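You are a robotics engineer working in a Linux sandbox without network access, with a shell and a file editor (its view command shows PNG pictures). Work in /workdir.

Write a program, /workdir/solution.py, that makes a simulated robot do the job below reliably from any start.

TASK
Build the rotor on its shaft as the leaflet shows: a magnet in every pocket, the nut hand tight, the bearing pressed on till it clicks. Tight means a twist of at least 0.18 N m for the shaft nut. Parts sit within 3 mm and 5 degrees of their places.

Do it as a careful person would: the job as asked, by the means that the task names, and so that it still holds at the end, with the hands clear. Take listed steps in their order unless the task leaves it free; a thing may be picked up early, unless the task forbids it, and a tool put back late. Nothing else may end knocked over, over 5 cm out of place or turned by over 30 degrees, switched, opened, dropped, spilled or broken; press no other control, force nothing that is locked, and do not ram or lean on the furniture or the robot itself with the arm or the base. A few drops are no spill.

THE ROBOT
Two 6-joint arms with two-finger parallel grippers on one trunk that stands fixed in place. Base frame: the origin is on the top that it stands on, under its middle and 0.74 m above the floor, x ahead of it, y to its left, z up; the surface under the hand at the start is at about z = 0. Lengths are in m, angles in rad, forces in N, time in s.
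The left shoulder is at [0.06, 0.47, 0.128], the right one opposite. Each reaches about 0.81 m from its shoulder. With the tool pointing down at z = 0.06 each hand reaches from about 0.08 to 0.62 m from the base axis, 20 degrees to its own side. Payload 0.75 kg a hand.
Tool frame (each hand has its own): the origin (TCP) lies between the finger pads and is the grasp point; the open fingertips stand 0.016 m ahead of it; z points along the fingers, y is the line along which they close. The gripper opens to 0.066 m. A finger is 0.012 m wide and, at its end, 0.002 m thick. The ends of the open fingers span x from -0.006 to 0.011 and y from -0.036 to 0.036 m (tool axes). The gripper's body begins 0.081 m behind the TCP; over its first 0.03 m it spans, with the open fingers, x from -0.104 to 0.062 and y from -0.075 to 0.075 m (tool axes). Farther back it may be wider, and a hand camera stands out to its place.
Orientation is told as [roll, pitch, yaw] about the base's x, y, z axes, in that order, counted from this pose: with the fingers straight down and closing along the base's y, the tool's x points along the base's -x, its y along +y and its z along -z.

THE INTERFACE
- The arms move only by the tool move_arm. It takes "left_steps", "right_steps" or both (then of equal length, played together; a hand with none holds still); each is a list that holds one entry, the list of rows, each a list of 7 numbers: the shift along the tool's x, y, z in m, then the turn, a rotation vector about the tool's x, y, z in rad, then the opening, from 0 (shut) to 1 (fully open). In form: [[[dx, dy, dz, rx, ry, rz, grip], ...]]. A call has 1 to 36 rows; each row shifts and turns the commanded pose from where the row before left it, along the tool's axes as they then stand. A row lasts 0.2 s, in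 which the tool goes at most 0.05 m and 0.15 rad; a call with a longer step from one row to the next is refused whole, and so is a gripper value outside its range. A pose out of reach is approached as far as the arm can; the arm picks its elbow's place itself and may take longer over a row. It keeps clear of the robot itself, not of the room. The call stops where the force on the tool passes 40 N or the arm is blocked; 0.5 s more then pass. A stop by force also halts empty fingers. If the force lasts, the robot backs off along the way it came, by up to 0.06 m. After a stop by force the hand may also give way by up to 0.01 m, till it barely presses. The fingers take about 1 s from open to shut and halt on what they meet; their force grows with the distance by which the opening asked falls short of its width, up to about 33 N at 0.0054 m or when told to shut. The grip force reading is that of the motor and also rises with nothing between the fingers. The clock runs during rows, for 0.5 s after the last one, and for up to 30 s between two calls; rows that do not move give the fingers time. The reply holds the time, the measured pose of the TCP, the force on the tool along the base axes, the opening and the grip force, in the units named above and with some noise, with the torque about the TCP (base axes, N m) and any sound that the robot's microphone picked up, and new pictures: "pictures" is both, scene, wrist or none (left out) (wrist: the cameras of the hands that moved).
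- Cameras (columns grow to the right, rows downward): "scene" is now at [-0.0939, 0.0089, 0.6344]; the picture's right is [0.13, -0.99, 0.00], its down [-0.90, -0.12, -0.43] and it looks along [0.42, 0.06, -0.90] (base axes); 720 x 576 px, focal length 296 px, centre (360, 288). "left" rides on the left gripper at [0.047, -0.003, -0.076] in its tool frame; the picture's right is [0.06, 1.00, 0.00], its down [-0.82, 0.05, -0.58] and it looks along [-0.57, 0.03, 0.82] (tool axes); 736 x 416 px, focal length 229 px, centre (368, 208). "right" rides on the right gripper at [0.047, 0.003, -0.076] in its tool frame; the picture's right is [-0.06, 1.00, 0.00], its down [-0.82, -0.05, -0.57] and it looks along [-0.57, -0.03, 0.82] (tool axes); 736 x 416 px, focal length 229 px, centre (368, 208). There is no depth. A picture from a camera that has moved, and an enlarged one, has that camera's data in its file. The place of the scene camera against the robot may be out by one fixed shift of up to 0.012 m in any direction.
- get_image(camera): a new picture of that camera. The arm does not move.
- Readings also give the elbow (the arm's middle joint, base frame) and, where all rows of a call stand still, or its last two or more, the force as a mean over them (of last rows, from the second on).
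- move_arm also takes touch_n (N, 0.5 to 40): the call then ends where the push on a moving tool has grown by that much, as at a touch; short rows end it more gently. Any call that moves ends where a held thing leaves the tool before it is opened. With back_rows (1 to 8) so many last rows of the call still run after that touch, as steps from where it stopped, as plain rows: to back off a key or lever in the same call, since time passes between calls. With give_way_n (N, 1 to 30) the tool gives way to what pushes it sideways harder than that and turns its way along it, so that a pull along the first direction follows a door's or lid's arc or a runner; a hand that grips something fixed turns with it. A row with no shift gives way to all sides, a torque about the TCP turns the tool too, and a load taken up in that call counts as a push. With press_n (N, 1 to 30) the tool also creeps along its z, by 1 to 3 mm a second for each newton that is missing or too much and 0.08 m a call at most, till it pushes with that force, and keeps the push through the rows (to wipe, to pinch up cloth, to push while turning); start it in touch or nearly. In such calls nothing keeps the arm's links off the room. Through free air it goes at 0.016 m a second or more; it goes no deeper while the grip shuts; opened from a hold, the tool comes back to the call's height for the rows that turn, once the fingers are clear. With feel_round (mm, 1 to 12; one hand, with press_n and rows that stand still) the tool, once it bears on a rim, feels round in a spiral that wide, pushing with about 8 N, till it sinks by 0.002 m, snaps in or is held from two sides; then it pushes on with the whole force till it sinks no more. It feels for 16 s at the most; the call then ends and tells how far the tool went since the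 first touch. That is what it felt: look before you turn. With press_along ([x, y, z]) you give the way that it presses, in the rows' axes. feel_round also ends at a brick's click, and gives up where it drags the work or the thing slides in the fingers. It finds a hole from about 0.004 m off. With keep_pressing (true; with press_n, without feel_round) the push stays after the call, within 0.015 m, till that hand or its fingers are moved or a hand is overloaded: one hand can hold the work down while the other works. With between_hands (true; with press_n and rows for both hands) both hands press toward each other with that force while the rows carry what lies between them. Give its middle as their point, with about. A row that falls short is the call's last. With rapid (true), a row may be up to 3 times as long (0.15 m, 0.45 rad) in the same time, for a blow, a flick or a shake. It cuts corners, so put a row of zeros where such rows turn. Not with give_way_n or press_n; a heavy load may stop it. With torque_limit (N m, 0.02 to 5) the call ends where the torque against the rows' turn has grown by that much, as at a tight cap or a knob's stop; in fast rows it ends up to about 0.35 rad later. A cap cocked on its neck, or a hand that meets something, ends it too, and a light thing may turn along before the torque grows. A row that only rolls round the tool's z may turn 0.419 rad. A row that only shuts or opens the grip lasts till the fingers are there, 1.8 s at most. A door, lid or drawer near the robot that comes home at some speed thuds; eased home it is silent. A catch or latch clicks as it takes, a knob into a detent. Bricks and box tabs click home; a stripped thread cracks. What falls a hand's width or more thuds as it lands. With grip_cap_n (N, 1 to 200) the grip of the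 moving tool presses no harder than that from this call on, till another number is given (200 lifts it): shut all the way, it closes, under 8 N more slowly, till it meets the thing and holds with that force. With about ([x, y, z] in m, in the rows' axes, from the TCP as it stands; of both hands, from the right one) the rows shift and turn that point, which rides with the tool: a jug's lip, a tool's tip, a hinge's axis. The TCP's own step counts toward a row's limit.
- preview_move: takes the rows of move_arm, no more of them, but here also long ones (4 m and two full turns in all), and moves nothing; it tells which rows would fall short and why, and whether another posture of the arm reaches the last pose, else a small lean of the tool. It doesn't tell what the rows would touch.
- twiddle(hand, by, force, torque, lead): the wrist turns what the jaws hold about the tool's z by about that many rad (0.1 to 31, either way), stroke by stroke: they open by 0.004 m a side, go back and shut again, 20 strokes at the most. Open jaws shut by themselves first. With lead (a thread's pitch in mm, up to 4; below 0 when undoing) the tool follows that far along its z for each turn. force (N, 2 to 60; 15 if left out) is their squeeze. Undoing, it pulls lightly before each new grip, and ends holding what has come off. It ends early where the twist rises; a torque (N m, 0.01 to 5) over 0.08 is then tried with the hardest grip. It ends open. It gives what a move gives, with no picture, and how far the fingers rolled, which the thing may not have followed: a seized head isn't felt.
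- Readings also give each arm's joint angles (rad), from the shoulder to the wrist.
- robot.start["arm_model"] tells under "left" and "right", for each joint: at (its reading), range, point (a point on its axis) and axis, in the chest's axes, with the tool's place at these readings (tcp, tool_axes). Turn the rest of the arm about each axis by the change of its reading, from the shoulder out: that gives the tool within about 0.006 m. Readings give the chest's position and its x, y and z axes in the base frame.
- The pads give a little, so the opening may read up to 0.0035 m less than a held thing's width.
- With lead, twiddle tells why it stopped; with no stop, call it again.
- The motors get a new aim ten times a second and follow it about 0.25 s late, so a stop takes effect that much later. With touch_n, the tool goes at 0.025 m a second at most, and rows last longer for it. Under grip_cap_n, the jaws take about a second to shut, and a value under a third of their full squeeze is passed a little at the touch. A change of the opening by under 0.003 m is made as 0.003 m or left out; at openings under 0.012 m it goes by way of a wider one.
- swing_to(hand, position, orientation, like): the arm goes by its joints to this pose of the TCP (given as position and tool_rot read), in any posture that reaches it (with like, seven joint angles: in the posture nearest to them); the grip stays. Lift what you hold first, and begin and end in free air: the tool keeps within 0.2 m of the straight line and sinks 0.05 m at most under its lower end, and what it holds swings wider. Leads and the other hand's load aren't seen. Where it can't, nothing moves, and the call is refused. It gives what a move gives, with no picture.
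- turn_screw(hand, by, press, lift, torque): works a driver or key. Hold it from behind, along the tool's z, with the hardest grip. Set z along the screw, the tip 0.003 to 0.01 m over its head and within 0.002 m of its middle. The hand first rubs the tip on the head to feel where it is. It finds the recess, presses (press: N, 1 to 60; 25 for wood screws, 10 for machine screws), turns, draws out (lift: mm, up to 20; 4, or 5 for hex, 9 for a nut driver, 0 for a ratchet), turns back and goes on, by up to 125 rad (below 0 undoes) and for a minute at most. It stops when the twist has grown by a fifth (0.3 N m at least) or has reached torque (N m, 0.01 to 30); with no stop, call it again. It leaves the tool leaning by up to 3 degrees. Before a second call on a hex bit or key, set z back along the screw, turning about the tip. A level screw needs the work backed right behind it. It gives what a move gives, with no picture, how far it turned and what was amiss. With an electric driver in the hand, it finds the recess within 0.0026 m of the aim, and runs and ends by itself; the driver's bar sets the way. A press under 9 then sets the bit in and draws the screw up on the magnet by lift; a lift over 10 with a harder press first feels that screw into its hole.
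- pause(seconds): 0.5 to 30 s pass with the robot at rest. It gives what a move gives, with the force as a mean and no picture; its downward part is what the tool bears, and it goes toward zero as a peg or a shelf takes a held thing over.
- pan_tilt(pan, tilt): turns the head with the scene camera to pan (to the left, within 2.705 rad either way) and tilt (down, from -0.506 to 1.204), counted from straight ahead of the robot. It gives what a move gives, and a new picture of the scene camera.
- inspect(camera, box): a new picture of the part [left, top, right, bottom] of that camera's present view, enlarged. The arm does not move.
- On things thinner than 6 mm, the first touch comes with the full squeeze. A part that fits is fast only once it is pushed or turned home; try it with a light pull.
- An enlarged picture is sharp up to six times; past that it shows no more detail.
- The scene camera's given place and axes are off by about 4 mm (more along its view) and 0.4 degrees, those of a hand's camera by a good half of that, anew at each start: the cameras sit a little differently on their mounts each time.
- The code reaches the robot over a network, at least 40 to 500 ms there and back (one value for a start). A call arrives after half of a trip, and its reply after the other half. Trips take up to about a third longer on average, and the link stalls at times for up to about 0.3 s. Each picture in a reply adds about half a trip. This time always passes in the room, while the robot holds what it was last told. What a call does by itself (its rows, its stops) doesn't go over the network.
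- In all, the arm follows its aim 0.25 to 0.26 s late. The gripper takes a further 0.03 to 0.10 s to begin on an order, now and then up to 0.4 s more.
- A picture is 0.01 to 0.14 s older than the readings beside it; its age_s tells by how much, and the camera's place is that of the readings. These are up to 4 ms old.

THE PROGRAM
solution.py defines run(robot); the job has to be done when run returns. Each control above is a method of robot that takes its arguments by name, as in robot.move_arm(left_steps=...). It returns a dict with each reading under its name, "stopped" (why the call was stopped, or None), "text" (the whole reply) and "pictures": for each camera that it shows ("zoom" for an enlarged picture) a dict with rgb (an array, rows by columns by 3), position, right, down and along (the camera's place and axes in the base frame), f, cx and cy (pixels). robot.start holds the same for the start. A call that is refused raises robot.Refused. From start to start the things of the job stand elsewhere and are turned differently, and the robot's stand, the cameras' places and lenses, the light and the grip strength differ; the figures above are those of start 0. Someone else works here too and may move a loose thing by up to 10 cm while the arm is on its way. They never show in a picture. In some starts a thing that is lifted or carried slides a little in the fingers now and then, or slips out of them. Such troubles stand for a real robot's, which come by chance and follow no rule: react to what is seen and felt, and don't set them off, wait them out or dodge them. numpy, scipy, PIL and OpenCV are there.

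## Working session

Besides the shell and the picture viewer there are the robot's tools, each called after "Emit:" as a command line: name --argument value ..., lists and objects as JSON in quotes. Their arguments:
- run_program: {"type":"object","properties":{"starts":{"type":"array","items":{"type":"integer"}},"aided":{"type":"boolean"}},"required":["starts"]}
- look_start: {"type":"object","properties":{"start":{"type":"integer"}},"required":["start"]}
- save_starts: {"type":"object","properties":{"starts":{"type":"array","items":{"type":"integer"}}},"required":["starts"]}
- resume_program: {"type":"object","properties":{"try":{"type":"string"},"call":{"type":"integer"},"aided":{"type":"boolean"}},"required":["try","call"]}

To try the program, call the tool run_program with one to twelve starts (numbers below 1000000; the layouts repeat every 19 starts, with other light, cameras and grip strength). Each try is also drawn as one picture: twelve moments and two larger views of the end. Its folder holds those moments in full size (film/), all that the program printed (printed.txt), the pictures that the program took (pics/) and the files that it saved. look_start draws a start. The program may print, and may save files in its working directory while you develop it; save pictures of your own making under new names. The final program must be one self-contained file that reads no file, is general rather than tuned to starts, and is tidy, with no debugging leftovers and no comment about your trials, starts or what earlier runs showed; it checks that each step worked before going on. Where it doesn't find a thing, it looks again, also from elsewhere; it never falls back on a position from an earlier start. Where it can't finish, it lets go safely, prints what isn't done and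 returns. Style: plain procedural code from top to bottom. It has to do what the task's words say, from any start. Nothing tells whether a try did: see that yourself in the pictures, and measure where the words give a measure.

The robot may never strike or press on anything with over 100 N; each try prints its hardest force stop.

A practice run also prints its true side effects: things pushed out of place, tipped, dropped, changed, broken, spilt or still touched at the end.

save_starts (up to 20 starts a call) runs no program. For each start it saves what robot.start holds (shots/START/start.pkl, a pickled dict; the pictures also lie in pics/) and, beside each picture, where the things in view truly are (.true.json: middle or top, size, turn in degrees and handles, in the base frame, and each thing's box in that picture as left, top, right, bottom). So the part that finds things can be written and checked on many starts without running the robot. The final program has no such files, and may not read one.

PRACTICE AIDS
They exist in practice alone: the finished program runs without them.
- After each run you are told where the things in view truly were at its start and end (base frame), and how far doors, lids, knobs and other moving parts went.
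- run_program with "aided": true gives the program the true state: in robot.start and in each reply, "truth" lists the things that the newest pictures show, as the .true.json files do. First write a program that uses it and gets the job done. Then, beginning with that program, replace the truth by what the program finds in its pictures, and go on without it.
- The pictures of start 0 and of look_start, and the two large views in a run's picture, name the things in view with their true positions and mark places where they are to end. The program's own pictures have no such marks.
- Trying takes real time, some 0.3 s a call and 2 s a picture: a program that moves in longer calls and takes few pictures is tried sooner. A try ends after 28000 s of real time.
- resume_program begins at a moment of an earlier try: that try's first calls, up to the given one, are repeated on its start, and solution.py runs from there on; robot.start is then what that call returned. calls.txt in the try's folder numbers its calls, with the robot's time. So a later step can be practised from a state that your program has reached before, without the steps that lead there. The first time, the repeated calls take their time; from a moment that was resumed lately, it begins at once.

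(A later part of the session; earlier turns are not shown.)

```bash
cd /workdir; cat dev/p1_geom.py dev/p2_models.py | head -300
```

```text
"""Builds the rotor: disc, stack, six magnets, disc, nut, bearing."""
from contextlib import suppress
from itertools import permutations, product
from types import SimpleNamespace

import cv2
import numpy as np
from scipy.optimize import least_squares
from scipy.spatial import ConvexHull
from scipy.spatial.transform import Rotation


class Trouble(Exception):
    """Something that keeps the job from being finished."""


class Slipped(Exception):
    """The part has left the fingers."""


# ---------------------------------------------------------------- geometry
# A pose is a 4 x 4 matrix. A part's frame has its origin in the middle of its underside.

MM = 0.001
DEG = np.pi / 180
UP = np.array([0.0, 0.0, 1.0])
FINGERS_DOWN = np.diag([-1.0, 1.0, -1.0])
FULL_GAP = 0.066
TIPS = 0.0163  # from the TCP on to the fingertips
WRIST = 0.2  # from the TCP back to the wrist
STRETCH = 0.6  # the farthest that the wrist goes from the shoulder
CRUISE = 0.175  # the TCP's height on the way, clear of the shaft with any part in the hand


def rot(vector):
    return Rotation.from_rotvec(vector).as_matrix()


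def rotvec(matrix):
    return Rotation.from_matrix(matrix[:3, :3]).as_rotvec()


def rz(angle):
    c, s = np.cos(angle), np.sin(angle)
    return np.array([[c, -s, 0], [s, c, 0], [0, 0, 1.0]])


def pose(position=(0, 0, 0), axes=np.eye(3)):
    T = np.eye(4)
    T[:3, :3], T[:3, 3] = axes, position
    return T


def inv(T):
    return pose(-T[:3, :3].T @ T[:3, 3], T[:3, :3].T)


def apply(T, points):
    return np.asarray(points) @ T[:3, :3].T + T[:3, 3]


def shifted(T, shift):
    return pose(T[:3, 3] + shift, T[:3, :3])


def nudged(T, change):
    """The pose shifted by change[:3] and turned about its own origin by change[3:]."""
    return pose(T[:3, 3] + change[:3], rot(change[3:]) @ T[:3, :3])


def difference(A, B):
    """The change that nudges B onto A."""
    return np.r_[A[:3, 3] - B[:3, 3], rotvec(A[:3, :3] @ B[:3, :3].T)]


def heading(T):
    return np.arctan2(T[1, 0] - T[0, 1], T[0, 0] + T[1, 1])


def lean(T):
    return np.arccos(np.clip(T[2, 2], -1, 1))


def wrap(angle, period=2 * np.pi):
    return (angle + period / 2) % period - period / 2


def norm(vectors):
    return np.linalg.norm(vectors, axis=-1)


def unit(vectors):
    return vectors / np.maximum(norm(vectors), 1e-12)[..., None]


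def grid(half, step, heights=(0.0,)):
    """Shifts that fill a level square."""
    line = np.arange(-round(half / step), round(half / step) + 1) * step
    return np.stack(np.meshgrid(line, line, heights), -1).reshape(-1, 3)


# The part of the table that is searched, in square cells.
CELL = 0.16
CELLS = np.array([(x, y, 0) for x in np.arange(-0.04, 0.5, CELL) for y in np.arange(-0.4, 0.41, CELL)])


# ---------------------------------------------------------------- outlines of the parts (sizes in mm)
# An outline has a row for each sample of an edge: its point, its tangent, the side from which it
# is seen, and the colour that grows outward across it (zero where any contrast will do).

ANY = np.zeros(3)
DARK = np.array([0.58, 0.58, 0.58])
YELLOW = np.array([-0.6, -0.2, 0.8])
RED = np.array([-0.8, 0.6, 0.2])


def level_edge(points, tangents, z, seen, colour):
    count = len(points)
    tangents = np.c_[tangents, np.zeros(count)]
    outward = np.cross(tangents, UP)
    side = {"top": np.tile(UP, (count, 1)), "near": outward, "far": -outward}[seen]
    return np.c_[points * MM, np.full(count, z * MM), tangents, side, np.tile(colour, (count, 1))]


def ring(radius, z, count, seen="top", colour=ANY, at=(0, 0), arc=(0, 360)):
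    a = (arc[0] + (np.arange(count) + 0.5) / count * (arc[1] - arc[0])) * DEG
    return level_edge(radius * np.c_[np.cos(a), np.sin(a)] + at, np.c_[-np.sin(a), np.cos(a)], z, seen, colour)


def chain(corners, z, step, seen="top", colour=ANY):
    """Straight level edges from corner to corner, counterclockwise."""
    edges = []
    for a, b in zip(np.array(corners[:-1], float), np.array(corners[1:], float)):
        along = np.linspace(0, 1, max(2, round(norm(b - a) / step)) + 2)[1:-1, None]
        edges.append(level_edge(a + along * (b - a), np.tile(unit(b - a), (len(along), 1)), z, seen, colour))
    return np.vstack(edges)


def rectangle(hx, hy, z, step, seen="top", colour=ANY, at=(0, 0)):
    return chain(np.array([(hx, -hy), (hx, hy), (-hx, hy), (-hx, -hy), (hx, -hy)]) + at, z, step, seen, colour)


def hexagon(radius, z, step, seen="top", colour=ANY):
    a = np.arange(7) * 60 * DEG
    return chain(radius * np.c_[np.cos(a), np.sin(a)], z, step, seen, colour)


def segment(a, b, count, side, colour=ANY):
    a, b = np.array(a) * MM, np.array(b) * MM
    along = np.linspace(0, 1, count + 2)[1:-1, None]
    return np.c_[a + along * (b - a), np.tile(np.r_[unit(b - a), side, colour], (count, 1))]


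def placed(T, edges):
    R = T[:3, :3]
    return np.c_[apply(T, edges[:, :3]), edges[:, 3:6] @ R.T, edges[:, 6:9] @ R.T, edges[:, 9:]]


def repeated(edges, count):
    return np.vstack([placed(pose(axes=rz(2 * np.pi * k / count)), edges) for k in range(count)])


def box_edges(half, step):
    """The edges of a standing box, each of them once for either of its faces."""
    edges, axes = [], np.diag(half)
    for (face, across, along), side, end in product(permutations(axes), (1, -1), (1, -1)):
        middle = side * face + end * across + axes[2]
        edges.append(segment(middle - along, middle + along, round(2 * norm(along) / step), side * unit(face)))
    return np.vstack(edges)


def cylinder(radius, z0, z1, corners=24):
    """Corner points of a solid."""
    return np.vstack([ring(radius, z, corners, arc=(-180 / corners, 360 - 180 / corners))[:, :3] for z in (z0, z1)])


def cuboid(xs, ys, zs):
    return np.stack(np.meshgrid(xs, ys, zs), -1).reshape(-1, 3) * MM


# The key and all keyways point along their part's x.
STAND_BASE = np.vstack([
    rectangle(54.4, 54.4, 11.7, 9, "far"), rectangle(55, 55, 0, 9, "near"),
    repeated(np.vstack([ring(4.35, 15.2, 14, "far", DARK, (43, 43)), ring(4.35, 12, 14, "near", DARK, (43, 43))]), 4),
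    ring(23.9, 12, 36, "near", DARK), ring(23.9, 23.6, 36, "far", DARK)])
STAND_TIP = np.vstack([ring(5.02, 120.5, 24), ring(3.9, 122.1, 16, "near"), ring(6.04, 109.3, 20, "near")])
STAND = np.vstack([STAND_BASE, ring(13, 43.2, 24), STAND_TIP])
STAND_SOLIDS = [(23.5, 12, 24), (17, 26, 33), (13, 34, 43), (9, 44, 98), (6.5, 99, 109), (5.5, 110, 122)]

TRAY = np.vstack([rectangle(42, 72, 13, 9, "far", YELLOW), rectangle(42, 72, 3, 9, "near", YELLOW)])
TRAY_PLATE = cuboid((-44, 44), (-90, 90), (0, 3))
PEG_FOOT = cuboid((-28, 28), (-16, 16), (0, 3))
TRAY_SLOTS = [pose((x * MM, y * MM, 4 * MM)) for y in (50, 0, -50) for x in (-28, 28)]

DISC_RIM = np.vstack([ring(27, 5.4, 60, "far", YELLOW), ring(27, 0.6, 60, "near", YELLOW)])
DISC_NOTCH = [(8, -2.9), (10.95, -2.9), (10.95, 2.9), (8, 2.9)]
DISC_HOLE = np.vstack([edges for z, seen in ((5.45, "near"), (0.26, "far"))
                       for edges in (chain(DISC_NOTCH, z, 0.5, seen, -YELLOW), ring(8.33, z, 30, seen, -YELLOW, arc=(25, 335)))])
DISC_KEYWAY = np.vstack([DISC_HOLE[DISC_HOLE[:, 0] > 8 * MM], chain([(8.3, -2.95), (11.3, -2.95), (11.3, 2.95), (8.3, 2.95)], 5.6, 0.7)])

STACK_POCKETS = placed(pose(axes=rz(30 * DEG)), repeated(rectangle(2.73, 8.76, 32, 2.2, "top", DARK, (20.74, 0)), 6))
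STACK_KEYWAY = chain([(8, -2.62), (10.75, -2.62), (10.75, 2.62), (8, 2.62)], 32, 0.9, "top", DARK)
STACK = np.vstack([ring(27, 32, 48), ring(27, 0, 36, "near"), STACK_POCKETS, ring(8.18, 32, 20, "top", DARK, arc=(25, 335))])

NUT = np.vstack([hexagon(13.86, 8.25, 1.6, "far", DARK), hexagon(13.86, 0.75, 1.6, "near", DARK), ring(8.25, 8.25, 30)])
NUT_TOP = hexagon(13, 9, 1.6, "near", DARK)
NUT_CROWN = np.vstack([hexagon(13.86, 8.25, 1.6, "far", DARK), NUT_TOP])

BEARING = np.vstack([ring(16, 9.2, 36, "far"), ring(12.93, 10, 48, "top", RED), ring(9.17, 10, 36, "top", -RED)])

MAGNET_END = rectangle(2.5, 8.5, 31.5, 1)
MAGNET_HEAD = np.vstack([
    MAGNET_END, repeated(segment((2, -8, 32), (2, 8, 32), 14, (1, 0, 0)), 2),
    *(repeated(segment((2.1, y, 13), (2.1, y, 31.5), 10, (1, 0, 0)), 2) for y in (8.5, -8.5))])
MAGNET_BOX = placed(pose(0.25 * MM * UP), box_edges((2.25, 8.25, 15.75), 1.2))
MAGNET_FACES = repeated(np.vstack([
    *(segment((2.5, y, 0), (2.5, y, 32), 14, (1, 0, 0)) for y in np.linspace(-6.8, 6.8, 7)), segment((0, 8.5, 0), (0, 8.5, 32), 28, (0, 1, 0)),
    segment((0, 0, 32), (0, 8, 32), 7, UP), segment((0, 0, 0), (0, 8, 0), 7, -UP)]), 2)
POCKETS = [pose(axes=rz((30 + 60 * k) * DEG)) @ pose((20.74 * MM, 0, 0)) for k in range(6)]


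def finger_edges(gap):
    """The fingertips' outline as the hand's camera sees it, in the tool's frame."""
    edges = []
    for side in (1, -1):
        y = side * gap / 2 / MM
        corners = [(14.53, y + side * 14.6, -13.7), (8.48, y + side * 1.25, 16.3), (8.48, y, 16.3), (-1.42, y, 16.3), (-8.17, y, -23.7)]
        for k in (0, 2, 3):
            a, b = corners[k:k + 2][::side]
            edges.append(segment(a, b, 14, (0, 0, -1), DARK))
    return np.vstack(edges)


def finger_solids(gap):
    """Corner points of each finger, in the tool's frame."""
    sections = [((-1.7, 8.7), 2, 16.5), ((-8.5, 15), 15.5, -14), ((-20, 27), 27, -50), ((-24, 26), 27, -68)]
    return [np.vstack([cuboid(xs, side * (gap / 2 / MM + np.array([0, thick])), [z]) for xs, thick, z in sections])
            for side in (1, -1)]


def kind(name, outline, period, solid, width=0, tips=0, pad=3.5, detail=np.zeros((0, 12))):
    """period: the turn after which the outline repeats (degrees, 0 if round). width: across the grip.
    tips: the fingertips' height over the underside. pad: the part's place along the tool's x.
    detail: more edges, for a close look."""
    return SimpleNamespace(name=name, outline=outline, period=period, solid=solid, radius=norm(solid[:, :2]).max(),
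                           height=solid[:, 2].max(), width=width * MM, tips=tips * MM, pad=pad * MM, detail=detail)


A_STAND = kind("stand", STAND_BASE, 90, cuboid((-55, 55), (-55, 55), (0, 12)))
A_TRAY = kind("tray", TRAY, 180, cuboid((-42, 42), (-72, 72), (0, 13.5)))
A_DISC = kind("disc", DISC_RIM, 0, cylinder(27, 0, 6), 54, 0, detail=DISC_HOLE)
A_STACK = kind("stack", STACK, 60, cylinder(27, 0, 32), 54, 12, detail=STACK_KEYWAY)
A_MAGNET = kind("magnet", MAGNET_HEAD, 180, cuboid((-2.5, 2.5), (-8.5, 8.5), (0, 32)), 17, 14)
A_NUT = kind("nut", NUT, 60, cylinder(13.86, 0, 9, 6), 24, 1.5, pad=0, detail=NUT_TOP)
A_BEARING = kind("bearing", BEARING, 0, cylinder(16, 0, 10), 32, 1.5)
LOOSE = (A_DISC, A_STACK, A_MAGNET, A_NUT, A_BEARING)
ANY_WAY = {  # outlines that hold however the part lies, and whatever it lies on
    "disc": np.vstack([DISC_RIM, DISC_HOLE[norm(DISC_HOLE[:, :2]) < 8.4 * MM]]) * np.repeat((1, 0), (9, 3)),
    "stack": np.vstack([ring(27, 32, 48), ring(27, 31.8, 48, "near"), ring(27, 0, 48, "near"), ring(8.18, 32, 20)]),
    "magnet": MAGNET_BOX,
    "nut": np.vstack([NUT, NUT_TOP]) * np.repeat((1, 0), (9, 3)),
    "bearing": np.vstack([BEARING, ring(16, 0.8, 36, "near")])}
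KEYWAYS = {"disc": DISC_KEYWAY, "stack": STACK_KEYWAY}

# Heights over the table.
PEG = 14 * MM
COLLAR = 43.7 * MM
STACK_FOOT = COLLAR + A_DISC.height
STACK_TOP = STACK_FOOT + A_STACK.height
NUT_SEAT = STACK_TOP + A_DISC.height
THREAD_START = 97 * MM
BEARING_SEAT = 98.5 * MM
BEARING_CATCH = 100.3 * MM  # where the bearing rests before it is pressed
SHAFT_TIP = 122 * MM
PITCH = 1.5 * MM
```

```bash
cd /workdir; cat dev/p3_vision.py dev/p5_look.py; cat dev/build.sh
```

```text
# ---------------------------------------------------------------- finding outlines in pictures


def camera_pose(picture):
    axes = np.c_[picture["right"], picture["down"], picture["along"]]
    return pose(picture["position"], Rotation.from_matrix(axes).as_matrix())


def make_view(picture, camera):
    """A picture with its camera's pose. Square roots of the colours even out dark and light."""
    image = cv2.GaussianBlur(np.sqrt(picture["rgb"].astype(np.float32) * 255), (0, 0), 0.8)
    return SimpleNamespace(image=image, camera=camera, f=picture["f"], hidden=np.zeros(image.shape[:2], np.uint8),
                           centre=np.array([picture["cx"], picture["cy"]]) - 0.5)


def to_pixels(view, points):
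    """Pixels of points that are given in the camera's frame."""
    return points[..., :2] / np.maximum(points[..., 2:], 0.004) * view.f + view.centre


def project(view, points):
    return to_pixels(view, apply(inv(view.camera), points))


def sample(image, pixels):
    pixels = pixels.astype(np.float32)
    return cv2.remap(image, pixels[..., 0], pixels[..., 1], cv2.INTER_LINEAR, borderMode=cv2.BORDER_REPLICATE)


def hide(view, points, margin=2):
    """Marks what a convex solid covers in the view."""
    hull = cv2.convexHull(np.round(project(view, points)).astype(np.int32))
    cv2.fillConvexPoly(view.hidden, hull, 1)
    cv2.polylines(view.hidden, [hull], True, 1, 2 * margin + 1)


def unshaded(view, T, edges, solids):
    """The samples that the part's own upright cylinders (radius, foot, top) leave in sight."""
    P = edges[:, :3] / MM
    ray = apply(inv(T), view.camera[:3, 3]) / MM - P
    keep = np.ones(len(P), bool)
    for radius, foot, top in solids:
        nearest = -np.sum(P[:, :2] * ray[:, :2], 1) / np.sum(ray[:, :2] ** 2, 1)
        along = np.clip(nearest, (foot - P[:, 2]) / ray[:, 2], (top - P[:, 2]) / ray[:, 2])
        keep &= (P[:, 2] > foot + 0.3) | (norm(P[:, :2] + along[:, None] * ray[:, :2]) > radius)
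    return edges[keep]


def facing_samples(view, T, edges):
    """Of the samples that face the camera: point in the camera's frame, pixel, outward normal, colour."""
    E = placed(inv(view.camera) @ T, edges)
    E = E[(np.sum(E[:, 6:9] * unit(E[:, :3]), 1) < -0.04) & (E[:, 2] > 0.02)]
    pixels = to_pixels(view, E[:, :3])
    tangent = unit(to_pixels(view, E[:, :3] + 1e-4 * E[:, 3:6]) - pixels)
    return E[:, :3], pixels, np.c_[-tangent[:, 1], tangent[:, 0]], E[:, 9:]


def in_sight(view, pixels):
    size = np.array(view.hidden.shape[::-1])
    u, v = np.clip(np.round(pixels), 0, size - 1).astype(int).T
    return np.all((pixels > 3) & (pixels < size - 4), 1) & (view.hidden[v, u] == 0)


def nearest_edges(view, pixels, normals, colours, reach, spread):
    """How far along each normal the likeliest edge lies (px), and its contrast (0 for none)."""
    steps = np.arange(-np.ceil(reach) - 1, np.ceil(reach) + 1.1, 0.5)
    across = pixels[:, None] + steps[:, None] * normals[:, None]
    tangents = np.c_[normals[:, 1], -normals[:, 0]][:, None]
    profile = np.mean([sample(view.image, across + k * spread * tangents) for k in (-1, -0.5, 0, 0.5, 1)], 0)
    slope = profile[:, 2:] - profile[:, :-2]
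    slope = np.where(colours.any(1)[:, None], np.einsum("nkc,nc->nk", slope, colours), norm(slope))
    before, here, after, steps = slope[:, :-2], slope[:, 1:-1], slope[:, 2:], steps[2:-2]
    peak = (here >= before) & (here > after) & (here > 2)
    merit = peak * np.sqrt(np.abs(here)) * np.exp(-(steps / reach) ** 2)
    best = np.arange(len(pixels)), merit.argmax(1)
    bend = np.minimum(before[best] - 2 * here[best] + after[best], -1e-6)
    offset = steps[best[1]] + np.clip(0.25 * (before[best] - after[best]) / bend, -0.5, 0.5)
    return offset, here[best] * peak[best]


def measure(view, T, edges, reach):
    """For the samples in sight: offset to the picture's edge (m), its contrast, how the offset
    changes with a nudge of the pose, and the size of a pixel there."""
    points, pixels, normals, colours = facing_samples(view, T, edges)
    seen = in_sight(view, pixels)
    if seen.sum() < 3:
        return np.zeros(0), np.zeros(0), np.zeros((0, 6)), MM
    points, pixels, normals, colours = points[seen], pixels[seen], normals[seen], colours[seen]
    pixel = np.median(points[:, 2]) / view.f
    offset, contrast = nearest_edges(view, pixels, normals, colours, max(reach / pixel, 1.8), np.clip(0.5 * MM / pixel, 1, 4))
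    way = np.c_[normals, -np.sum(normals * points[:, :2], 1) / points[:, 2]] * (view.f * pixel / points[:, 2:])
    way = way @ view.camera[:3, :3].T
    return offset * pixel, contrast, np.c_[way, np.cross(apply(view.camera, points) - T[:3, 3], way)], pixel


def support(view, T, edges):
    """The share of the samples in sight that lie on an edge of the picture, and their number."""
    offset, contrast, _, pixel = measure(view, T, edges, 0.7 * MM)
    good = (contrast > 2.8) & (np.abs(offset) < max(0.35 * MM, pixel))
    return (good.mean() if len(good) else 0.0), len(good)


def closeness(view, T, edges):
    """Like the support, but finer: 1 where all samples lie exactly on clear edges."""
    offset, contrast, _, _ = measure(view, T, edges, 0.5 * MM)
    return np.sum(np.minimum(contrast / 8, 1) * np.exp(-(offset / (0.3 * MM)) ** 2)) / max(len(offset), 1)


def certainty(view, T, edges):
    """Like the closeness, but high only if the edges on every side are there, and most of them in sight."""
    _, pixels, normals, _ = facing_samples(view, T, edges)
    offset, contrast, _, _ = measure(view, T, edges, 0.5 * MM)
    if len(offset) < 10:
        return 0.0
    seen = in_sight(view, pixels)
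    outward = (normals * np.sign(np.sum(normals * (pixels - pixels.mean(0)), 1))[:, None])[seen]
    alike = np.exp(12 * (outward @ outward.T - 1))
    good = alike @ (np.minimum(contrast / 8, 1) * np.exp(-(offset / (0.45 * MM)) ** 4)) / alike.sum(1)
    return np.exp(np.average(np.log(good + 0.02), weights=1 / alike.sum(1))) * min(1, 1.5 * seen.mean())


def fit(views, T, edges, doubt, reaches=(2.5, 1.6, 1.0, 0.6, 0.5)):
    """Refines a part's pose in one view or a list of them. doubt: how far it may be off, for
    the shift along (mm) and the turn about (degrees) the base's axes. reaches: in mm."""
    expected, firmness = T, np.diag(1 / (np.array(doubt) * np.repeat([MM, DEG], 3)) ** 2)
    for reach in reaches:
        measures = [measure(view, T, edges, reach * MM) for view in np.atleast_1d(views)]
        offset, contrast, J = (np.concatenate([entry[k] for entry in measures]) for k in range(3))
        scatter = max(0.25 * reach * MM, 0.6 * max(entry[3] for entry in measures))
        away, change = difference(T, expected), np.zeros(6)
        for _ in range(6):
            weight = np.minimum(contrast / 8, 1) / (scatter ** 2 + (offset - J @ change) ** 2) / 3
            change = np.linalg.solve(J.T @ (weight[:, None] * J) + firmness, J.T @ (weight * offset) - firmness @ away)
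        T = nudged(T, change)
    return T


def edge_maps(view, scale, colours):
    """For each colour and each of 16 directions, how clearly such an edge runs through each pixel."""
    image = cv2.resize(view.image, None, fx=scale, fy=scale, interpolation=cv2.INTER_AREA)
    gx, gy = (cv2.Sobel(image, cv2.CV_32F, *order) / 8 for order in ((1, 0), (0, 1)))
    hidden = cv2.resize(view.hidden, image.shape[1::-1], interpolation=cv2.INTER_NEAREST) > 0
    maps = np.zeros((len(colours), 16) + image.shape[:2], np.float32)
    for k in range(16):
        c, s = float(np.cos(k * np.pi / 8)), float(np.sin(k * np.pi / 8))
        across, along = c * gx + s * gy, c * gy - s * gx
        for i, colour in enumerate(colours.astype(np.float32)):
            slope = across @ colour - np.abs(along @ colour) if colour.any() else norm(across) - norm(along)
            clarity = np.where(hidden, 0, np.maximum(slope, 0) / (np.abs(slope) + 4)).astype(np.float32)
            maps[i, k] = cv2.blur(cv2.dilate(clarity, np.ones((3, 3))), (3, 3))
    maps[:, :, hidden] = 0.2
    maps[..., [0, -1], :] = maps[..., [0, -1]] = 0.1
    return maps


def merits_of(view, poses, edges, shifts, pixel):
    """How well the outline lies on the picture's edges, for each pose with each shift."""
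    camera = inv(view.camera)
    depth = np.median(apply(camera, [T[:3, 3] for T in poses])[:, 2])
    scale = min(1.0, max(depth, 0.08) / view.f / pixel)
    colours = np.unique(edges[:, 9:], axis=0)
    maps = edge_maps(view, scale, colours)
    height, width = maps.shape[2:]
    steps = np.float32(camera[:3, :3] @ shifts.T)
    f, cx, cy = np.float32(np.r_[view.f, view.centre + 0.5] * scale)
    merits = np.zeros((len(poses), len(shifts)), np.float32)
    for merit, T in zip(merits, poses):
        points, _, normals, wanted = facing_samples(view, T, edges)
        ways = np.round(np.arctan2(normals[:, 1], normals[:, 0]) * 8 / np.pi).astype(int) % 16
        layers = np.int32(norm(wanted[:, None] - colours).argmin(1) * 16 + ways)[:, None]
        x, y, z = np.float32(points.T[:, :, None]) + steps[:, None]
        zoom = f / np.maximum(z, 0.004)
        u, v = np.int32(np.clip(x * zoom + cx, 0, width - 1)), np.int32(np.clip(y * zoom + cy, 0, height - 1))
        merit += maps.take((layers * height + v) * width + u).sum(0) / max(len(points), 1)
    return merits


def best_places(views, poses, edges, shifts, pixel, count=1, apart=0.02):
    """Tries each pose with each shift in one view or a list of them, at a coarseness of pixel (m).
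    Gives the best results that lie apart from each other."""
    merits = sum(merits_of(view, poses, edges, shifts, pixel) for view in np.atleast_1d(views)) + 1
    places, found = np.array([T[:3, 3] for T in poses]), []
    while len(found) < count and merits.any():
        i, k = np.unravel_index(merits.argmax(), merits.shape)
        found.append(shifted(poses[i], shifts[k]))
        merits[norm(places[:, None] + shifts - found[-1][:3, 3]) < apart] = 0
    return found


def turned(T, angles):
    """The pose turned about its own z by each of the angles (degrees)."""
    return [T @ pose(axes=rz(a * DEG)) for a in angles]


def thinned(edges, count):
    return edges[::max(1, len(edges) // count)]


def locate(view, part, centres, half, pixel, count):
    """Looks for a part that lies level within half of any of the centres.
    Gives (support, pose) for so many of its likeliest places, best first."""
    turns = np.linspace(0, part.period, int(part.period * DEG * part.radius / (2.5 * pixel)) + 1, endpoint=False)
    poses = [T for centre in centres for T in turned(pose(centre), turns)]
    apart = 1.2 * part.radius if len(centres) > 1 else 0.0025
    found = []
    for T in best_places(view, poses, thinned(part.outline, 110), grid(half, pixel), pixel, count, apart):
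        edges = unshaded(view, T, part.outline, STAND_SOLIDS if part is A_STAND else [])
        T = fit(view, T, edges, (5, 5, 2, 0.3, 0.3, 10), np.maximum(np.array([2, 1.5, 1, 0.6, 0.4]) * pixel / MM, 0.5))
        share, seen = support(view, T, edges)
        found.append((share * min(1, 2 * seen / max(1, len(facing_samples(view, T, edges)[0]))), T))
    return sorted(found, key=lambda entry: -entry[0])


def closest_fit(view, poses, edges, shifts, doubt):
    """Of all these poses with all these small shifts, the one that fits best once it is refined."""
    starts = best_places(view, poses, thinned(edges, 110), shifts, 0.0006, 10, 0.0021)
    return max((fit(view, T, edges, doubt, (1.3, 0.9, 0.6, 0.5, 0.4)) for T in starts), key=lambda T: closeness(view, T, edges))


# ---------------------------------------------------------------- looking at the table


def scene_view(robot):
    """The table as one enlarged picture, put together from tiles."""
    whole = robot.get_image(camera="scene")["pictures"]["scene"]
    camera, size = camera_pose(whole), np.array(whole["rgb"].shape[1::-1])
    tile, pixels = size // 3, project(make_view(whole, camera), CELLS[:, None] + grid(CELL / 2, CELL / 2)).reshape(-1, 2)
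    low, high = (np.clip(end, 0, size).astype(int) for end in (pixels.min(0) - 10, pixels.max(0)))
    rgb = cv2.resize(whole["rgb"], None, fx=3, fy=3, interpolation=cv2.INTER_CUBIC)
    for u in range(low[0], high[0], tile[0]):
        for v in range(low[1], high[1], tile[1]):
            corner = np.minimum((u, v), size - tile)
            zoom = robot.inspect(camera="scene", box=[*map(int, corner), *map(int, corner + tile)])["pictures"]["zoom"]
            rgb[3 * corner[1]:3 * (corner + tile)[1], 3 * corner[0]:3 * (corner + tile)[0]] = cv2.resize(zoom["rgb"], tuple(3 * tile))
    return make_view(dict(rgb=rgb, f=3 * whole["f"], cx=3 * whole["cx"], cy=3 * whole["cy"]), camera)


def hide_sheets(view):
    """Hides the leaflet, whose drawings look like the parts, and other paper.
    Gives, for each sheet, the points of the table that it covers."""
    points = grid(0.7, 0.004) + (0.3, 0, 0)
    side = int(np.sqrt(len(points)))
    colours = sample(view.image, project(view, points).reshape(side, side, 2))
    against_table = colours / np.median(colours.reshape(-1, 3)[norm(points - (0.15, 0, 0)) < 0.25], 0)
    warmth = against_table[..., 0] / against_table[..., 2]
    white = (against_table[..., 0] > 1.12) & (warmth > 1.1) & (warmth < 1.3) | (colours.min(-1) > 240)
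    white &= ((points[:, 0] > 0) & (points[:, 0] < 0.75) & (np.abs(points[:, 1]) < 0.6)).reshape(side, side)
    count, labels, stats, _ = cv2.connectedComponentsWithStats(white.astype(np.uint8))
    sheets = [points[labels.ravel() == k] for k in range(1, count) if stats[k, cv2.CC_STAT_AREA] > 500]
    for sheet in sheets:
        hide(view, sheet)
    return sheets


def coloured_like(view, part, T):
    """Discs and tray are yellow, stack and stand are not. The small parts mirror what is around them."""
    corners = apply(T, part.solid)
    points = corners.mean(0) + (corners - corners.mean(0)) * np.linspace(0.55, 0.85, 6)[:, None, None]
    red, _, blue = sample(view.image, project(view, points)).T
    return part.radius < 0.02 or (np.median(red / blue) > 1.22) == (part is A_DISC or part is A_TRAY)


def find_in_scene(view, part, count=1, rest=0.0):
    """The places of so many parts of a kind that lie at the height rest, or of fewer if they aren't all seen."""
    pixel = np.clip(part.radius / 14, 1.8 * MM, 4 * MM)
    found = locate(view, part, CELLS + rest * UP, CELL / 2, pixel, count + 5)
    found = [T for share, T in found if share > 0.55 and coloured_like(view, part, T)][:count]
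    for T in found:
        hide(view, apply(T, part.solid))
    return found


def hand_view(arm, centre=None, radius=None):
    """The hand camera's picture, or the enlarged part of it that shows a ball round the centre."""
    camera, lens = arm.tool @ arm.mount, arm.lens
    if centre is None:
        picture = arm.robot.get_image(camera=arm.name)["pictures"][arm.name]
    else:
        size = np.array(lens["rgb"].shape[1::-1])
        point = apply(inv(camera), centre)
        middle = point[:2] / point[2] * lens["f"] + (lens["cx"], lens["cy"])
        half = size / size[1] * np.clip(1.2 * radius * lens["f"] / point[2], size[1] / 12, size[1] / 2.1)
        middle = np.clip(middle, half, size - half)
        picture = arm.robot.inspect(camera=arm.name, box=[*map(int, middle - half), *map(int, middle + half)])["pictures"]["zoom"]
    view = make_view(picture, camera)
    for solid in finger_solids(arm.gap):
        hide(view, apply(arm.tool, solid))
    return view


# ---------------------------------------------------------------- calibration


def measure_mount(arm):
    """Finds where the hand's camera truly sits, from its view of the fingers."""
    view = make_view(arm.robot.get_image(camera=arm.name)["pictures"][arm.name], arm.mount)
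    edges = finger_edges(arm.gap)
    T = best_places(view, [pose()], edges, grid(0.009, 0.001, np.arange(-6, 7) * 0.002), 0.0008)[0]
    T = fit(view, T, edges, (5, 5, 5, 0.1, 0.1, 0.2), (2, 1.5, 1, 0.6, 0.5, 0.4))
    if support(view, T, edges)[0] < 0.8:
        return False
    arm.mount = inv(T) @ arm.mount
    return True


def sight_stand(view, stand, doubt):
    """The stand's pose as this view has it, if it is within doubt (m) of where it is expected."""
    edges = unshaded(view, stand, STAND_BASE, STAND_SOLIDS)
    shifts = grid(doubt, 0.002, np.linspace(-0.7, 0.7, 9) * doubt)
    T = best_places(view, turned(stand, range(-12, 13, 3)), thinned(edges, 90), shifts, 0.002)[0]
    T = fit(view, T, edges, (10, 10, 10, 5, 5, 5), (5, 4, 3, 2, 1.5, 1))
    results = []
    for tilt in grid(9 * DEG, 3 * DEG):
        guess = nudged(T, np.r_[0, 0, 0, tilt])
        edges = unshaded(view, guess, STAND, STAND_SOLIDS)
        guess = fit(view, guess, edges, (10, 10, 10, 5, 5, 5), (4, 2.5, 1.5, 1, 0.6))
        results.append((*support(view, guess, edges), guess))
    share, seen, T = max(results, key=lambda entry: entry[0])
    return T if share > 0.72 and seen > 80 else None


def solve_offsets(arm, stand, sights):
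    """Sets the joints' offsets so that all sights (joints, the stand in the tool's frame) agree."""
    def misses(x):
        arm.offsets, arm.shift = x[:6], x[6:]
        middle = pose((0, 0, 0.06))
        rows = [difference(true_pose(arm, joints) @ seen @ middle, stand @ middle) for joints, seen in sights]
        return np.r_[np.ravel(np.array(rows) / np.repeat([0.4 * MM, 0.2 * DEG], 3)), x[:6] / (3 * DEG), x[6:] / (8 * MM, 8 * MM, 2 * MM)]

    misses(least_squares(misses, np.r_[arm.offsets, arm.shift], x_scale=0.01, loss="soft_l1").x)
    arm.tool = true_pose(arm, arm.joints)


def calibrate(arm, stand):
    """Looks at the stand from several sides to learn how the arm's readings are off. Gives the views."""
    towards_arm = arm.points[1, :2] - stand[:2, 3]
    beyond_reach = max(0, norm(towards_arm) - 0.55)
    sights, views, mounted = [], [], measure_mount(arm)
    for distance, height, aside in [(0.06, 0.2, 0), (0.1, 0.17, 40), (0.11, 0.16, -20), (0.17, 0.11, 10), (0.09, 0.19, 20), (0.14, 0.14, -10)]:
        azimuth = np.arctan2(towards_arm[1], towards_arm[0]) - arm.side * aside * DEG
        move(arm, hand_pose(stand[:3, 3] + rz(azimuth) @ (distance + beyond_reach, 0, height), azimuth + np.pi), rest=3)
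        mounted = mounted or measure_mount(arm)
        view = hand_view(arm, stand[:3, 3] + 0.05 * UP, 0.08 if sights else 0.13)
        T = sight_stand(view, stand, 0.016 if sights else 0.05)
        if mounted and T is not None:
            sights.append((arm.joints, inv(arm.tool) @ T))
            view.camera = stand @ inv(T) @ view.camera
            views.append(view)
            solve_offsets(arm, stand, sights)
        if len(sights) == 4:
            break
    if len(sights) < 2:
        raise Trouble("the %s hand's camera does not find the shaft's stand" % arm.name)
    return views


def face_key(stand, views):
    """The stand's pose, turned so that its x points to the key: the dark stripe on the shaft."""
    heights = np.linspace(55, 80, 12)
    shades = []
    for T in turned(stand, (0, 90, 180, 270)):
        seen = []
        for view in views:
            stripe, middle = (project(view, apply(T, cuboid([r], [0], heights))) for r in (8.6, 0))
            if unit(view.camera[:2, 3] - T[:2, 3]) @ T[:2, 0] > 0.15 and in_sight(view, stripe).all():
                seen.append(np.median(sample(view.image, stripe[None])) / np.percentile(sample(view.image, np.array([stripe, middle])), 90))
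        shades.append(np.mean(seen) if seen else 0.8)
    return turned(stand, [90 * np.argmin(shades)])[0]


#!/bin/bash
# usage: build.sh            debug build
#        build.sh clean      final build
#        build.sh RUN CALL   debug build that resumes from a checkpoint
cd /workdir
if [ "$1" = clean ]; then cat dev/p[1-9]_*.py | grep -v '  #D$' > solution.py
else
  cat dev/p[1-9]_*.py dev/debug.py > solution.py
  [ -n "$1" ] && echo "RESUME = '/workdir/runs/$1/ck_$2.pkl'" >> solution.py
fi
python3 -m py_compile solution.py
```

```bash
cd /workdir; mkdir -p dev/old/v9; cp dev/p*.py dev/old/v9/; grep -h -B1 RESYNC runs/039_*/log.txt | cut -c1-220 | head -90
```

```text
[120   195s] ===== magnet 1 checkpoint 120
[122   201s] RESYNC left [ 20.  -1. -10. -17.   4. -15.] [ True False False False False False]
--
[315   502s] ===== second disc checkpoint 315
[318   511s] RESYNC left [-23.  11. -12.   1.  -1.   6.] [ True False False False False False]
--
[347   555s] ===== nut checkpoint 347
[349   562s] RESYNC left [ 22.   6. -23. -18.   8. -15.] [ True False False False False False]
--
[474   877s] ===== bearing checkpoint 474
[476   882s] RESYNC right [ 20. -25.   6. -22.  13.  37.] [ True False False False False  True]
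[477   887s] RESYNC left [-27.   5. -11.  13.   6.   9.] [ True False False False False False]
--
[532   968s] on shaft bearing 0.97 1.00 [ 241.9   -7.5   98.6 -179.6    0.2] TRUE [250   0 104] -171.0
[534   975s] RESYNC left [ 22.   8. -20. -14.   6. -17.] [ True False False False False False]
--
[ 30    35s] calib right miss [-0.23  0.81 -0.59 -0.13  0.05  0.07] offsets [ 0.67  0.48  0.36 -1.23 -1.03 -0.78] [ 8.14 11.44  2.8 ]
[ 32    40s] RESYNC right [ 21.  -5. -19. -17.  13.  25.] [ True False False False False False]
--
[125   176s] ===== magnet 1 checkpoint 125
[128   188s] RESYNC right [-24.   8.  -7.   3.   4.   2.] [ True False False False False False]
--
[250   355s]    touch z 30.3 [ 0.2 -0.6  0.5 -0.3 -0.1  0.1] F [-0.4, -3.31, 4.45] gap 15.9
[255   366s] RESYNC right [ 23.   7. -15. -18.   8.  23.] [ True False False False False False]
--
[289   410s] ===== magnet 5 checkpoint 289
[292   419s] RESYNC right [-23.   9.  -5.  -6.  -2.   5.] [ True False False False False False]
--
[315   452s]    touch z 31.2 [ 0.6  2.4  4.1  0.9 -0.2 -0.2] F [0.15, -1.33, 14.69] gap 15.9
[320   463s] RESYNC right [ 21.   6. -20. -14.  10.  21.] [ True False False False False False]
--
[382   542s] held magnet 0.82 0.86 [-0.8  0.   0.2  0.   0.1 -1.1] in hand [ 3.15  0.04 31.16] at [ 286.1 -176.7    4.4    1.5    0.1] TRUE [ 279 -189   20] -90.0 tilt 2
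[385   548s] RESYNC right [-21.  13. -16.   1.   1.   3.] [ True False False False False False]
--
[515   895s] look_for bearing [266.65 -10.85  -0.  ] 0.025 0.32 [ 244.8   -1.4   18.  -155.7   89.9] [240.  -3.  18.] TRUE [326  11   5] 95.0
[517   904s] RESYNC right [  6. -29.  12. -16.  11.  33.] [False False False False False  True]
--
[525   905s] new things [[301.0, 33.0, 0.0], [179.0, -37.0, 0.0], [137.0, 81.0, 0.0], [205.0, -188.0, 0.0], [142.0, 179.0, 0.0], [176.0, -226.0, 0.0], [205.0, -240.0, 0.0], [154.0, -245.0, 0.0], [176.0, -277.0, 0.0], [20
[531   918s] RESYNC right [ 24. -40.  75.  -8. -34.  10.] [ True False  True False  True False]
--
[588  1002s] on shaft bearing 0.98 1.00 [188.5 -44.1  99.2 179.6   0.2] TRUE [200 -50 104] -75.0
[590  1007s] RESYNC right [-36. -21. -22.  14.  12. -30.] [ True False False False False  True]
--
[581  1159s] ===== second disc checkpoint 581
[583  1166s] RESYNC right [ 21.   9. -18. -14.   4.  14.] [ True False False False False False]
--
[618  1228s] ===== nut checkpoint 618
[621  1237s] RESYNC right [-23.   9. -12.  -1.  -3.   2.] [ True False False False False False]
--
[785  1632s] ===== bearing checkpoint 785
[787  1637s] RESYNC right [ 12. -26.  11. -17.  15.  34.] [False False False False False  True]
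--
[552   879s] on shaft bearing 0.96 0.97 [163.1  -9.2  99.4 179.8   0.1] TRUE [150   0 104] -87.0
[554   884s] RESYNC right [ 30. -22.  -3. -25.  16.  37.] [ True False False False False  True]
--
[  1     3s] RESYNC left [ 19.  -3.  -5. -12.   9. -20.] [ True False False False False False]
--
[ 19    25s] calib right miss [-0.23 -0.1   0.4  -0.09  0.07  0.11] offsets [ 0.31  0.51 -0.87 -0.76  2.05  0.17] [-4.42 -4.03 -1.35]
[ 23    34s] RESYNC left [-24.   8. -17.   3.   7.   6.] [ True False False False False False]
--
[203   312s] ===== magnet 1 checkpoint 203
[205   318s] RESYNC left [ 19.  -7. -19. -18.  12. -24.] [ True False False False False False]
--
[437   636s] ===== second disc checkpoint 437
[440   645s] RESYNC left [-23.  11. -16.   1.  13.   2.] [ True False False False False False]
--
[478   701s] ===== nut checkpoint 478
[480   709s] RESYNC left [ 21.   2. -21. -25.   9. -19.] [ True False False False False False]
--
[601   984s] ===== bearing checkpoint 601
[603   989s] RESYNC right [ 21. -20. -10. -21.  13.  35.] [ True False False False False  True]
[604   993s] RESYNC left [-23.   8.  -4.  -5.   6.   8.] [ True False False False False False]
--
[655  1060s] on shaft bearing 0.96 1.00 [192.9  -4.1  99.7 179.9   0.2] TRUE [200   0 104] -28.0
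[657  1064s] RESYNC left [ 19.  -7. -15. -21.  15.  -7.] [ True False False False False False]
--
[418   729s] ===== second disc checkpoint 418
[420   734s] RESYNC right [ 20.   3. -14. -16.   4.  19.] [ True False False False False False]
--
[459   792s] ===== nut checkpoint 459
[462   803s] RESYNC right [-26.  10. -10.   9.  -2. -14.] [ True False False False False False]
--
[584  1104s] ===== bearing checkpoint 584
[586  1110s] RESYNC right [ 10. -25.   8. -13.  18.  34.] [False False False False False  True]
--
[597  1124s] held bearing 0.95 0.96 [ 0.  -0.2  0.1 -0.2 -0.2 -0.1] in hand [ 2.61 -0.17 17.38] at [ 214.1 -389.3    0.9    0.1    0.4] TRUE [ 210 -387    5] -22.0
[600  1132s] RESYNC right [25. -6. 12. -2. -3.  9.] [ True False False False False False]
```

```bash
cd /workdir; grep -E 'DROPPED|RECOVERED|fetch|put at|SLIPPED|FAILED|look_for|>>|new things|=====|TROUBLE|RESYNC' runs/039_start89/log.txt | cut -c1-230
```

```text
[ 30    58s] ===== first disc checkpoint 30
[ 76   144s] ===== stack checkpoint 76
[125   254s] ===== magnet 1 checkpoint 125
[160   320s] ===== magnet 2 checkpoint 160
[176   346s]    >> move_arm ['stopped in row 6 (right hand): the held thing left the tool; the commanded pose is now the measured one']
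[176   346s] SLIPPED [ 122.2 -194.9  171.9  -77.   179.8]
[188   356s] new things [[106.0, -215.0, 0.0], [79.0, -84.0, 0.0], [88.0, -22.0, 0.0], [190.0, 64.0, 0.0], [65.0, 171.0, 0.0], [284.0, 282.0, 0.0]] near [ 122.19 -194.85  171.88] []
[197   377s] look_for magnet [ 122.19 -194.85    0.  ] 0.025 0.71 [  91.4 -213.3   15.8   21.8   86.4] [ 107. -211.   17.] TRUE [ 115 -208   17] 99.0 tilt 90
[197   377s] fetch right 0.000 [ 107.7 -214.7   27.8    0.   180. ] 44.5 False [ 0.   0.   0.  21.8 86.4]
[214   420s] put at [203.5 -73.4  19.8  70.9 179.6] [193.8 -86.7   4.5  81.8  86.4]
[239   476s] look_for magnet [199.24 -70.76   0.  ] 0.025 0.85 [195.  -86.    3.1  70.5  92.5] [201. -71.   2.] TRUE [209 -68   3] 157.0 tilt 90
[239   476s] fetch left 0.019 [204.5 -72.6  15.2   0.  180. ] 44.2 False [   0.     0.     0.  -116.2   87.5]
[266   533s] put at [ 205.3  -74.1   17.6 -115.7  179.4] [ 206.2  -57.3    3.  -116.2   87.5]
[289   582s] look_for magnet [200.4  -73.31   0.  ] 0.025 0.88 [ 208.5  -60.7    1.  -110.8   89.8] [202. -75.   1.] TRUE [209 -71   3] 157.0 tilt 90
[289   582s] fetch right 0.021 [205.5 -76.8  14.7   0.  180. ] 44.0 False [   0.     0.     0.  -110.8   89.8]
[309   628s] put at [203.7 -71.5  16.  159.4 179.8] [197.9 -56.1   2.8 -80.8  89.8]
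[331   676s] look_for magnet [200.39 -71.53   0.  ] 0.025 0.77 [198.1 -56.4   1.7 -82.1  89.9] [200. -72.   2.] TRUE [208 -69   3] -172.0 tilt 90
[331   676s] fetch right 0.034 [201.6 -83.2  16.8  97.5 133. ] 29.0 True [  0.    0.    0.  -82.1   0. ]
[350   727s] put at [225.9 -62.8  25.8 -82.4 136.9] [224.  -48.    0.   97.9   0. ]
[351   729s]    >> move_arm ['stopped in row 6 (right hand): the held thing left the tool; the commanded pose is now the measured one']
[351   729s] SLIPPED in fetch [200.  -88.3 100.2  99.4 133.3]
[364   744s] new things [[178.0, -70.0, 0.0], [80.0, -85.0, 0.0], [88.0, -22.0, 0.0], [190.0, 64.0, 0.0], [66.0, 172.0, 0.0]] near [199.99 -88.27 100.24] []
[373   768s] look_for magnet [199.99 -88.27   0.  ] 0.025 0.85 [ 181.3  -67.4   -0.4 -106.     0.1] [181. -67.  16.] TRUE [189 -64  16] 164.0
[373   768s] fetch left 0.044 [ 182.7  -62.4   25.1 -106.   133. ] 29.1 True [   0.     0.     0.  -106.     0.1]
[393   816s] put at [224.2 -24.2  22.3 -46.2 133.3] [224.  -24.    0.  -46.    0.1]
[446   925s] ===== magnet 3 checkpoint 446
[482   990s] ===== magnet 4 checkpoint 482
[516  1045s] ===== magnet 5 checkpoint 516
[550  1107s] ===== magnet 6 checkpoint 550
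[581  1159s] ===== second disc checkpoint 581
[583  1166s] RESYNC right [ 21.   9. -18. -14.   4.  14.] [ True False False False False False]
[618  1228s] ===== nut checkpoint 618
[621  1237s] RESYNC right [-23.   9. -12.  -1.  -3.   2.] [ True False False False False False]
[634  1260s]    >> move_arm ['heard: thud', 'stopped in row 12 (right hand): the held thing left the tool; the commanded pose is now the measured one']
[634  1260s] SLIPPED [ 116.9 -103.9  173.7   12.7  179.5]
[646  1270s] new things [[128.0, -132.0, 0.0], [82.0, -85.0, 0.0], [88.0, -21.0, 0.0], [191.0, 62.0, 0.0], [58.0, 77.0, 0.0], [65.0, 171.0, 0.0]] near [ 116.87 -103.94  173.66] ['0.97 [ 131.1 -132.9]', '0.79 [456.5  -2.8]', '0.64 
[655  1293s] look_for nut [ 131.06 -132.93   -0.  ] 0.025 0.96 [ 131.9 -133.5   -0.    31.7    0.8] [ 132. -134.    4.] TRUE [ 140 -130    5] 152.0
[687  1351s] ===== tightening the nut checkpoint 687
[773  1611s]    >> move_arm ['stopped in row 17 (right hand): the torque grew by the amount asked; the commanded pose is now the measured one']
[785  1632s] ===== bearing checkpoint 785
[787  1637s] RESYNC right [ 12. -26.  11. -17.  15.  34.] [False False False False False  True]
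[803  1664s]    >> move_arm ['heard: thud', 'stopped in row 8 (right hand): the held thing left the tool; the commanded pose is now the measured one']
[803  1664s] SLIPPED [ 143.  -151.6  177.4  130.2  179. ]
[815  1674s] new things [[164.0, -204.0, 0.0], [82.0, -85.0, 0.0], [88.0, -21.0, 0.0], [189.0, 63.0, 0.0], [61.0, 76.0, 0.0], [64.0, 170.0, 0.0], [615.0, 318.0, 0.0]] near [ 142.96 -151.58  177.4 ] ['1.00 [ 166.5 -205.3]', '0.50 [
[824  1696s] look_for bearing [ 166.51 -205.34   -0.  ] 0.025 0.90 [ 167.8 -207.     0.   149.9    0.6] [ 168. -207.    5.] TRUE [ 176 -203    5] -127.0
[857  1759s] ===== pressing the bearing checkpoint 857
[869  1780s]    >> move_arm ['heard: snap']
```

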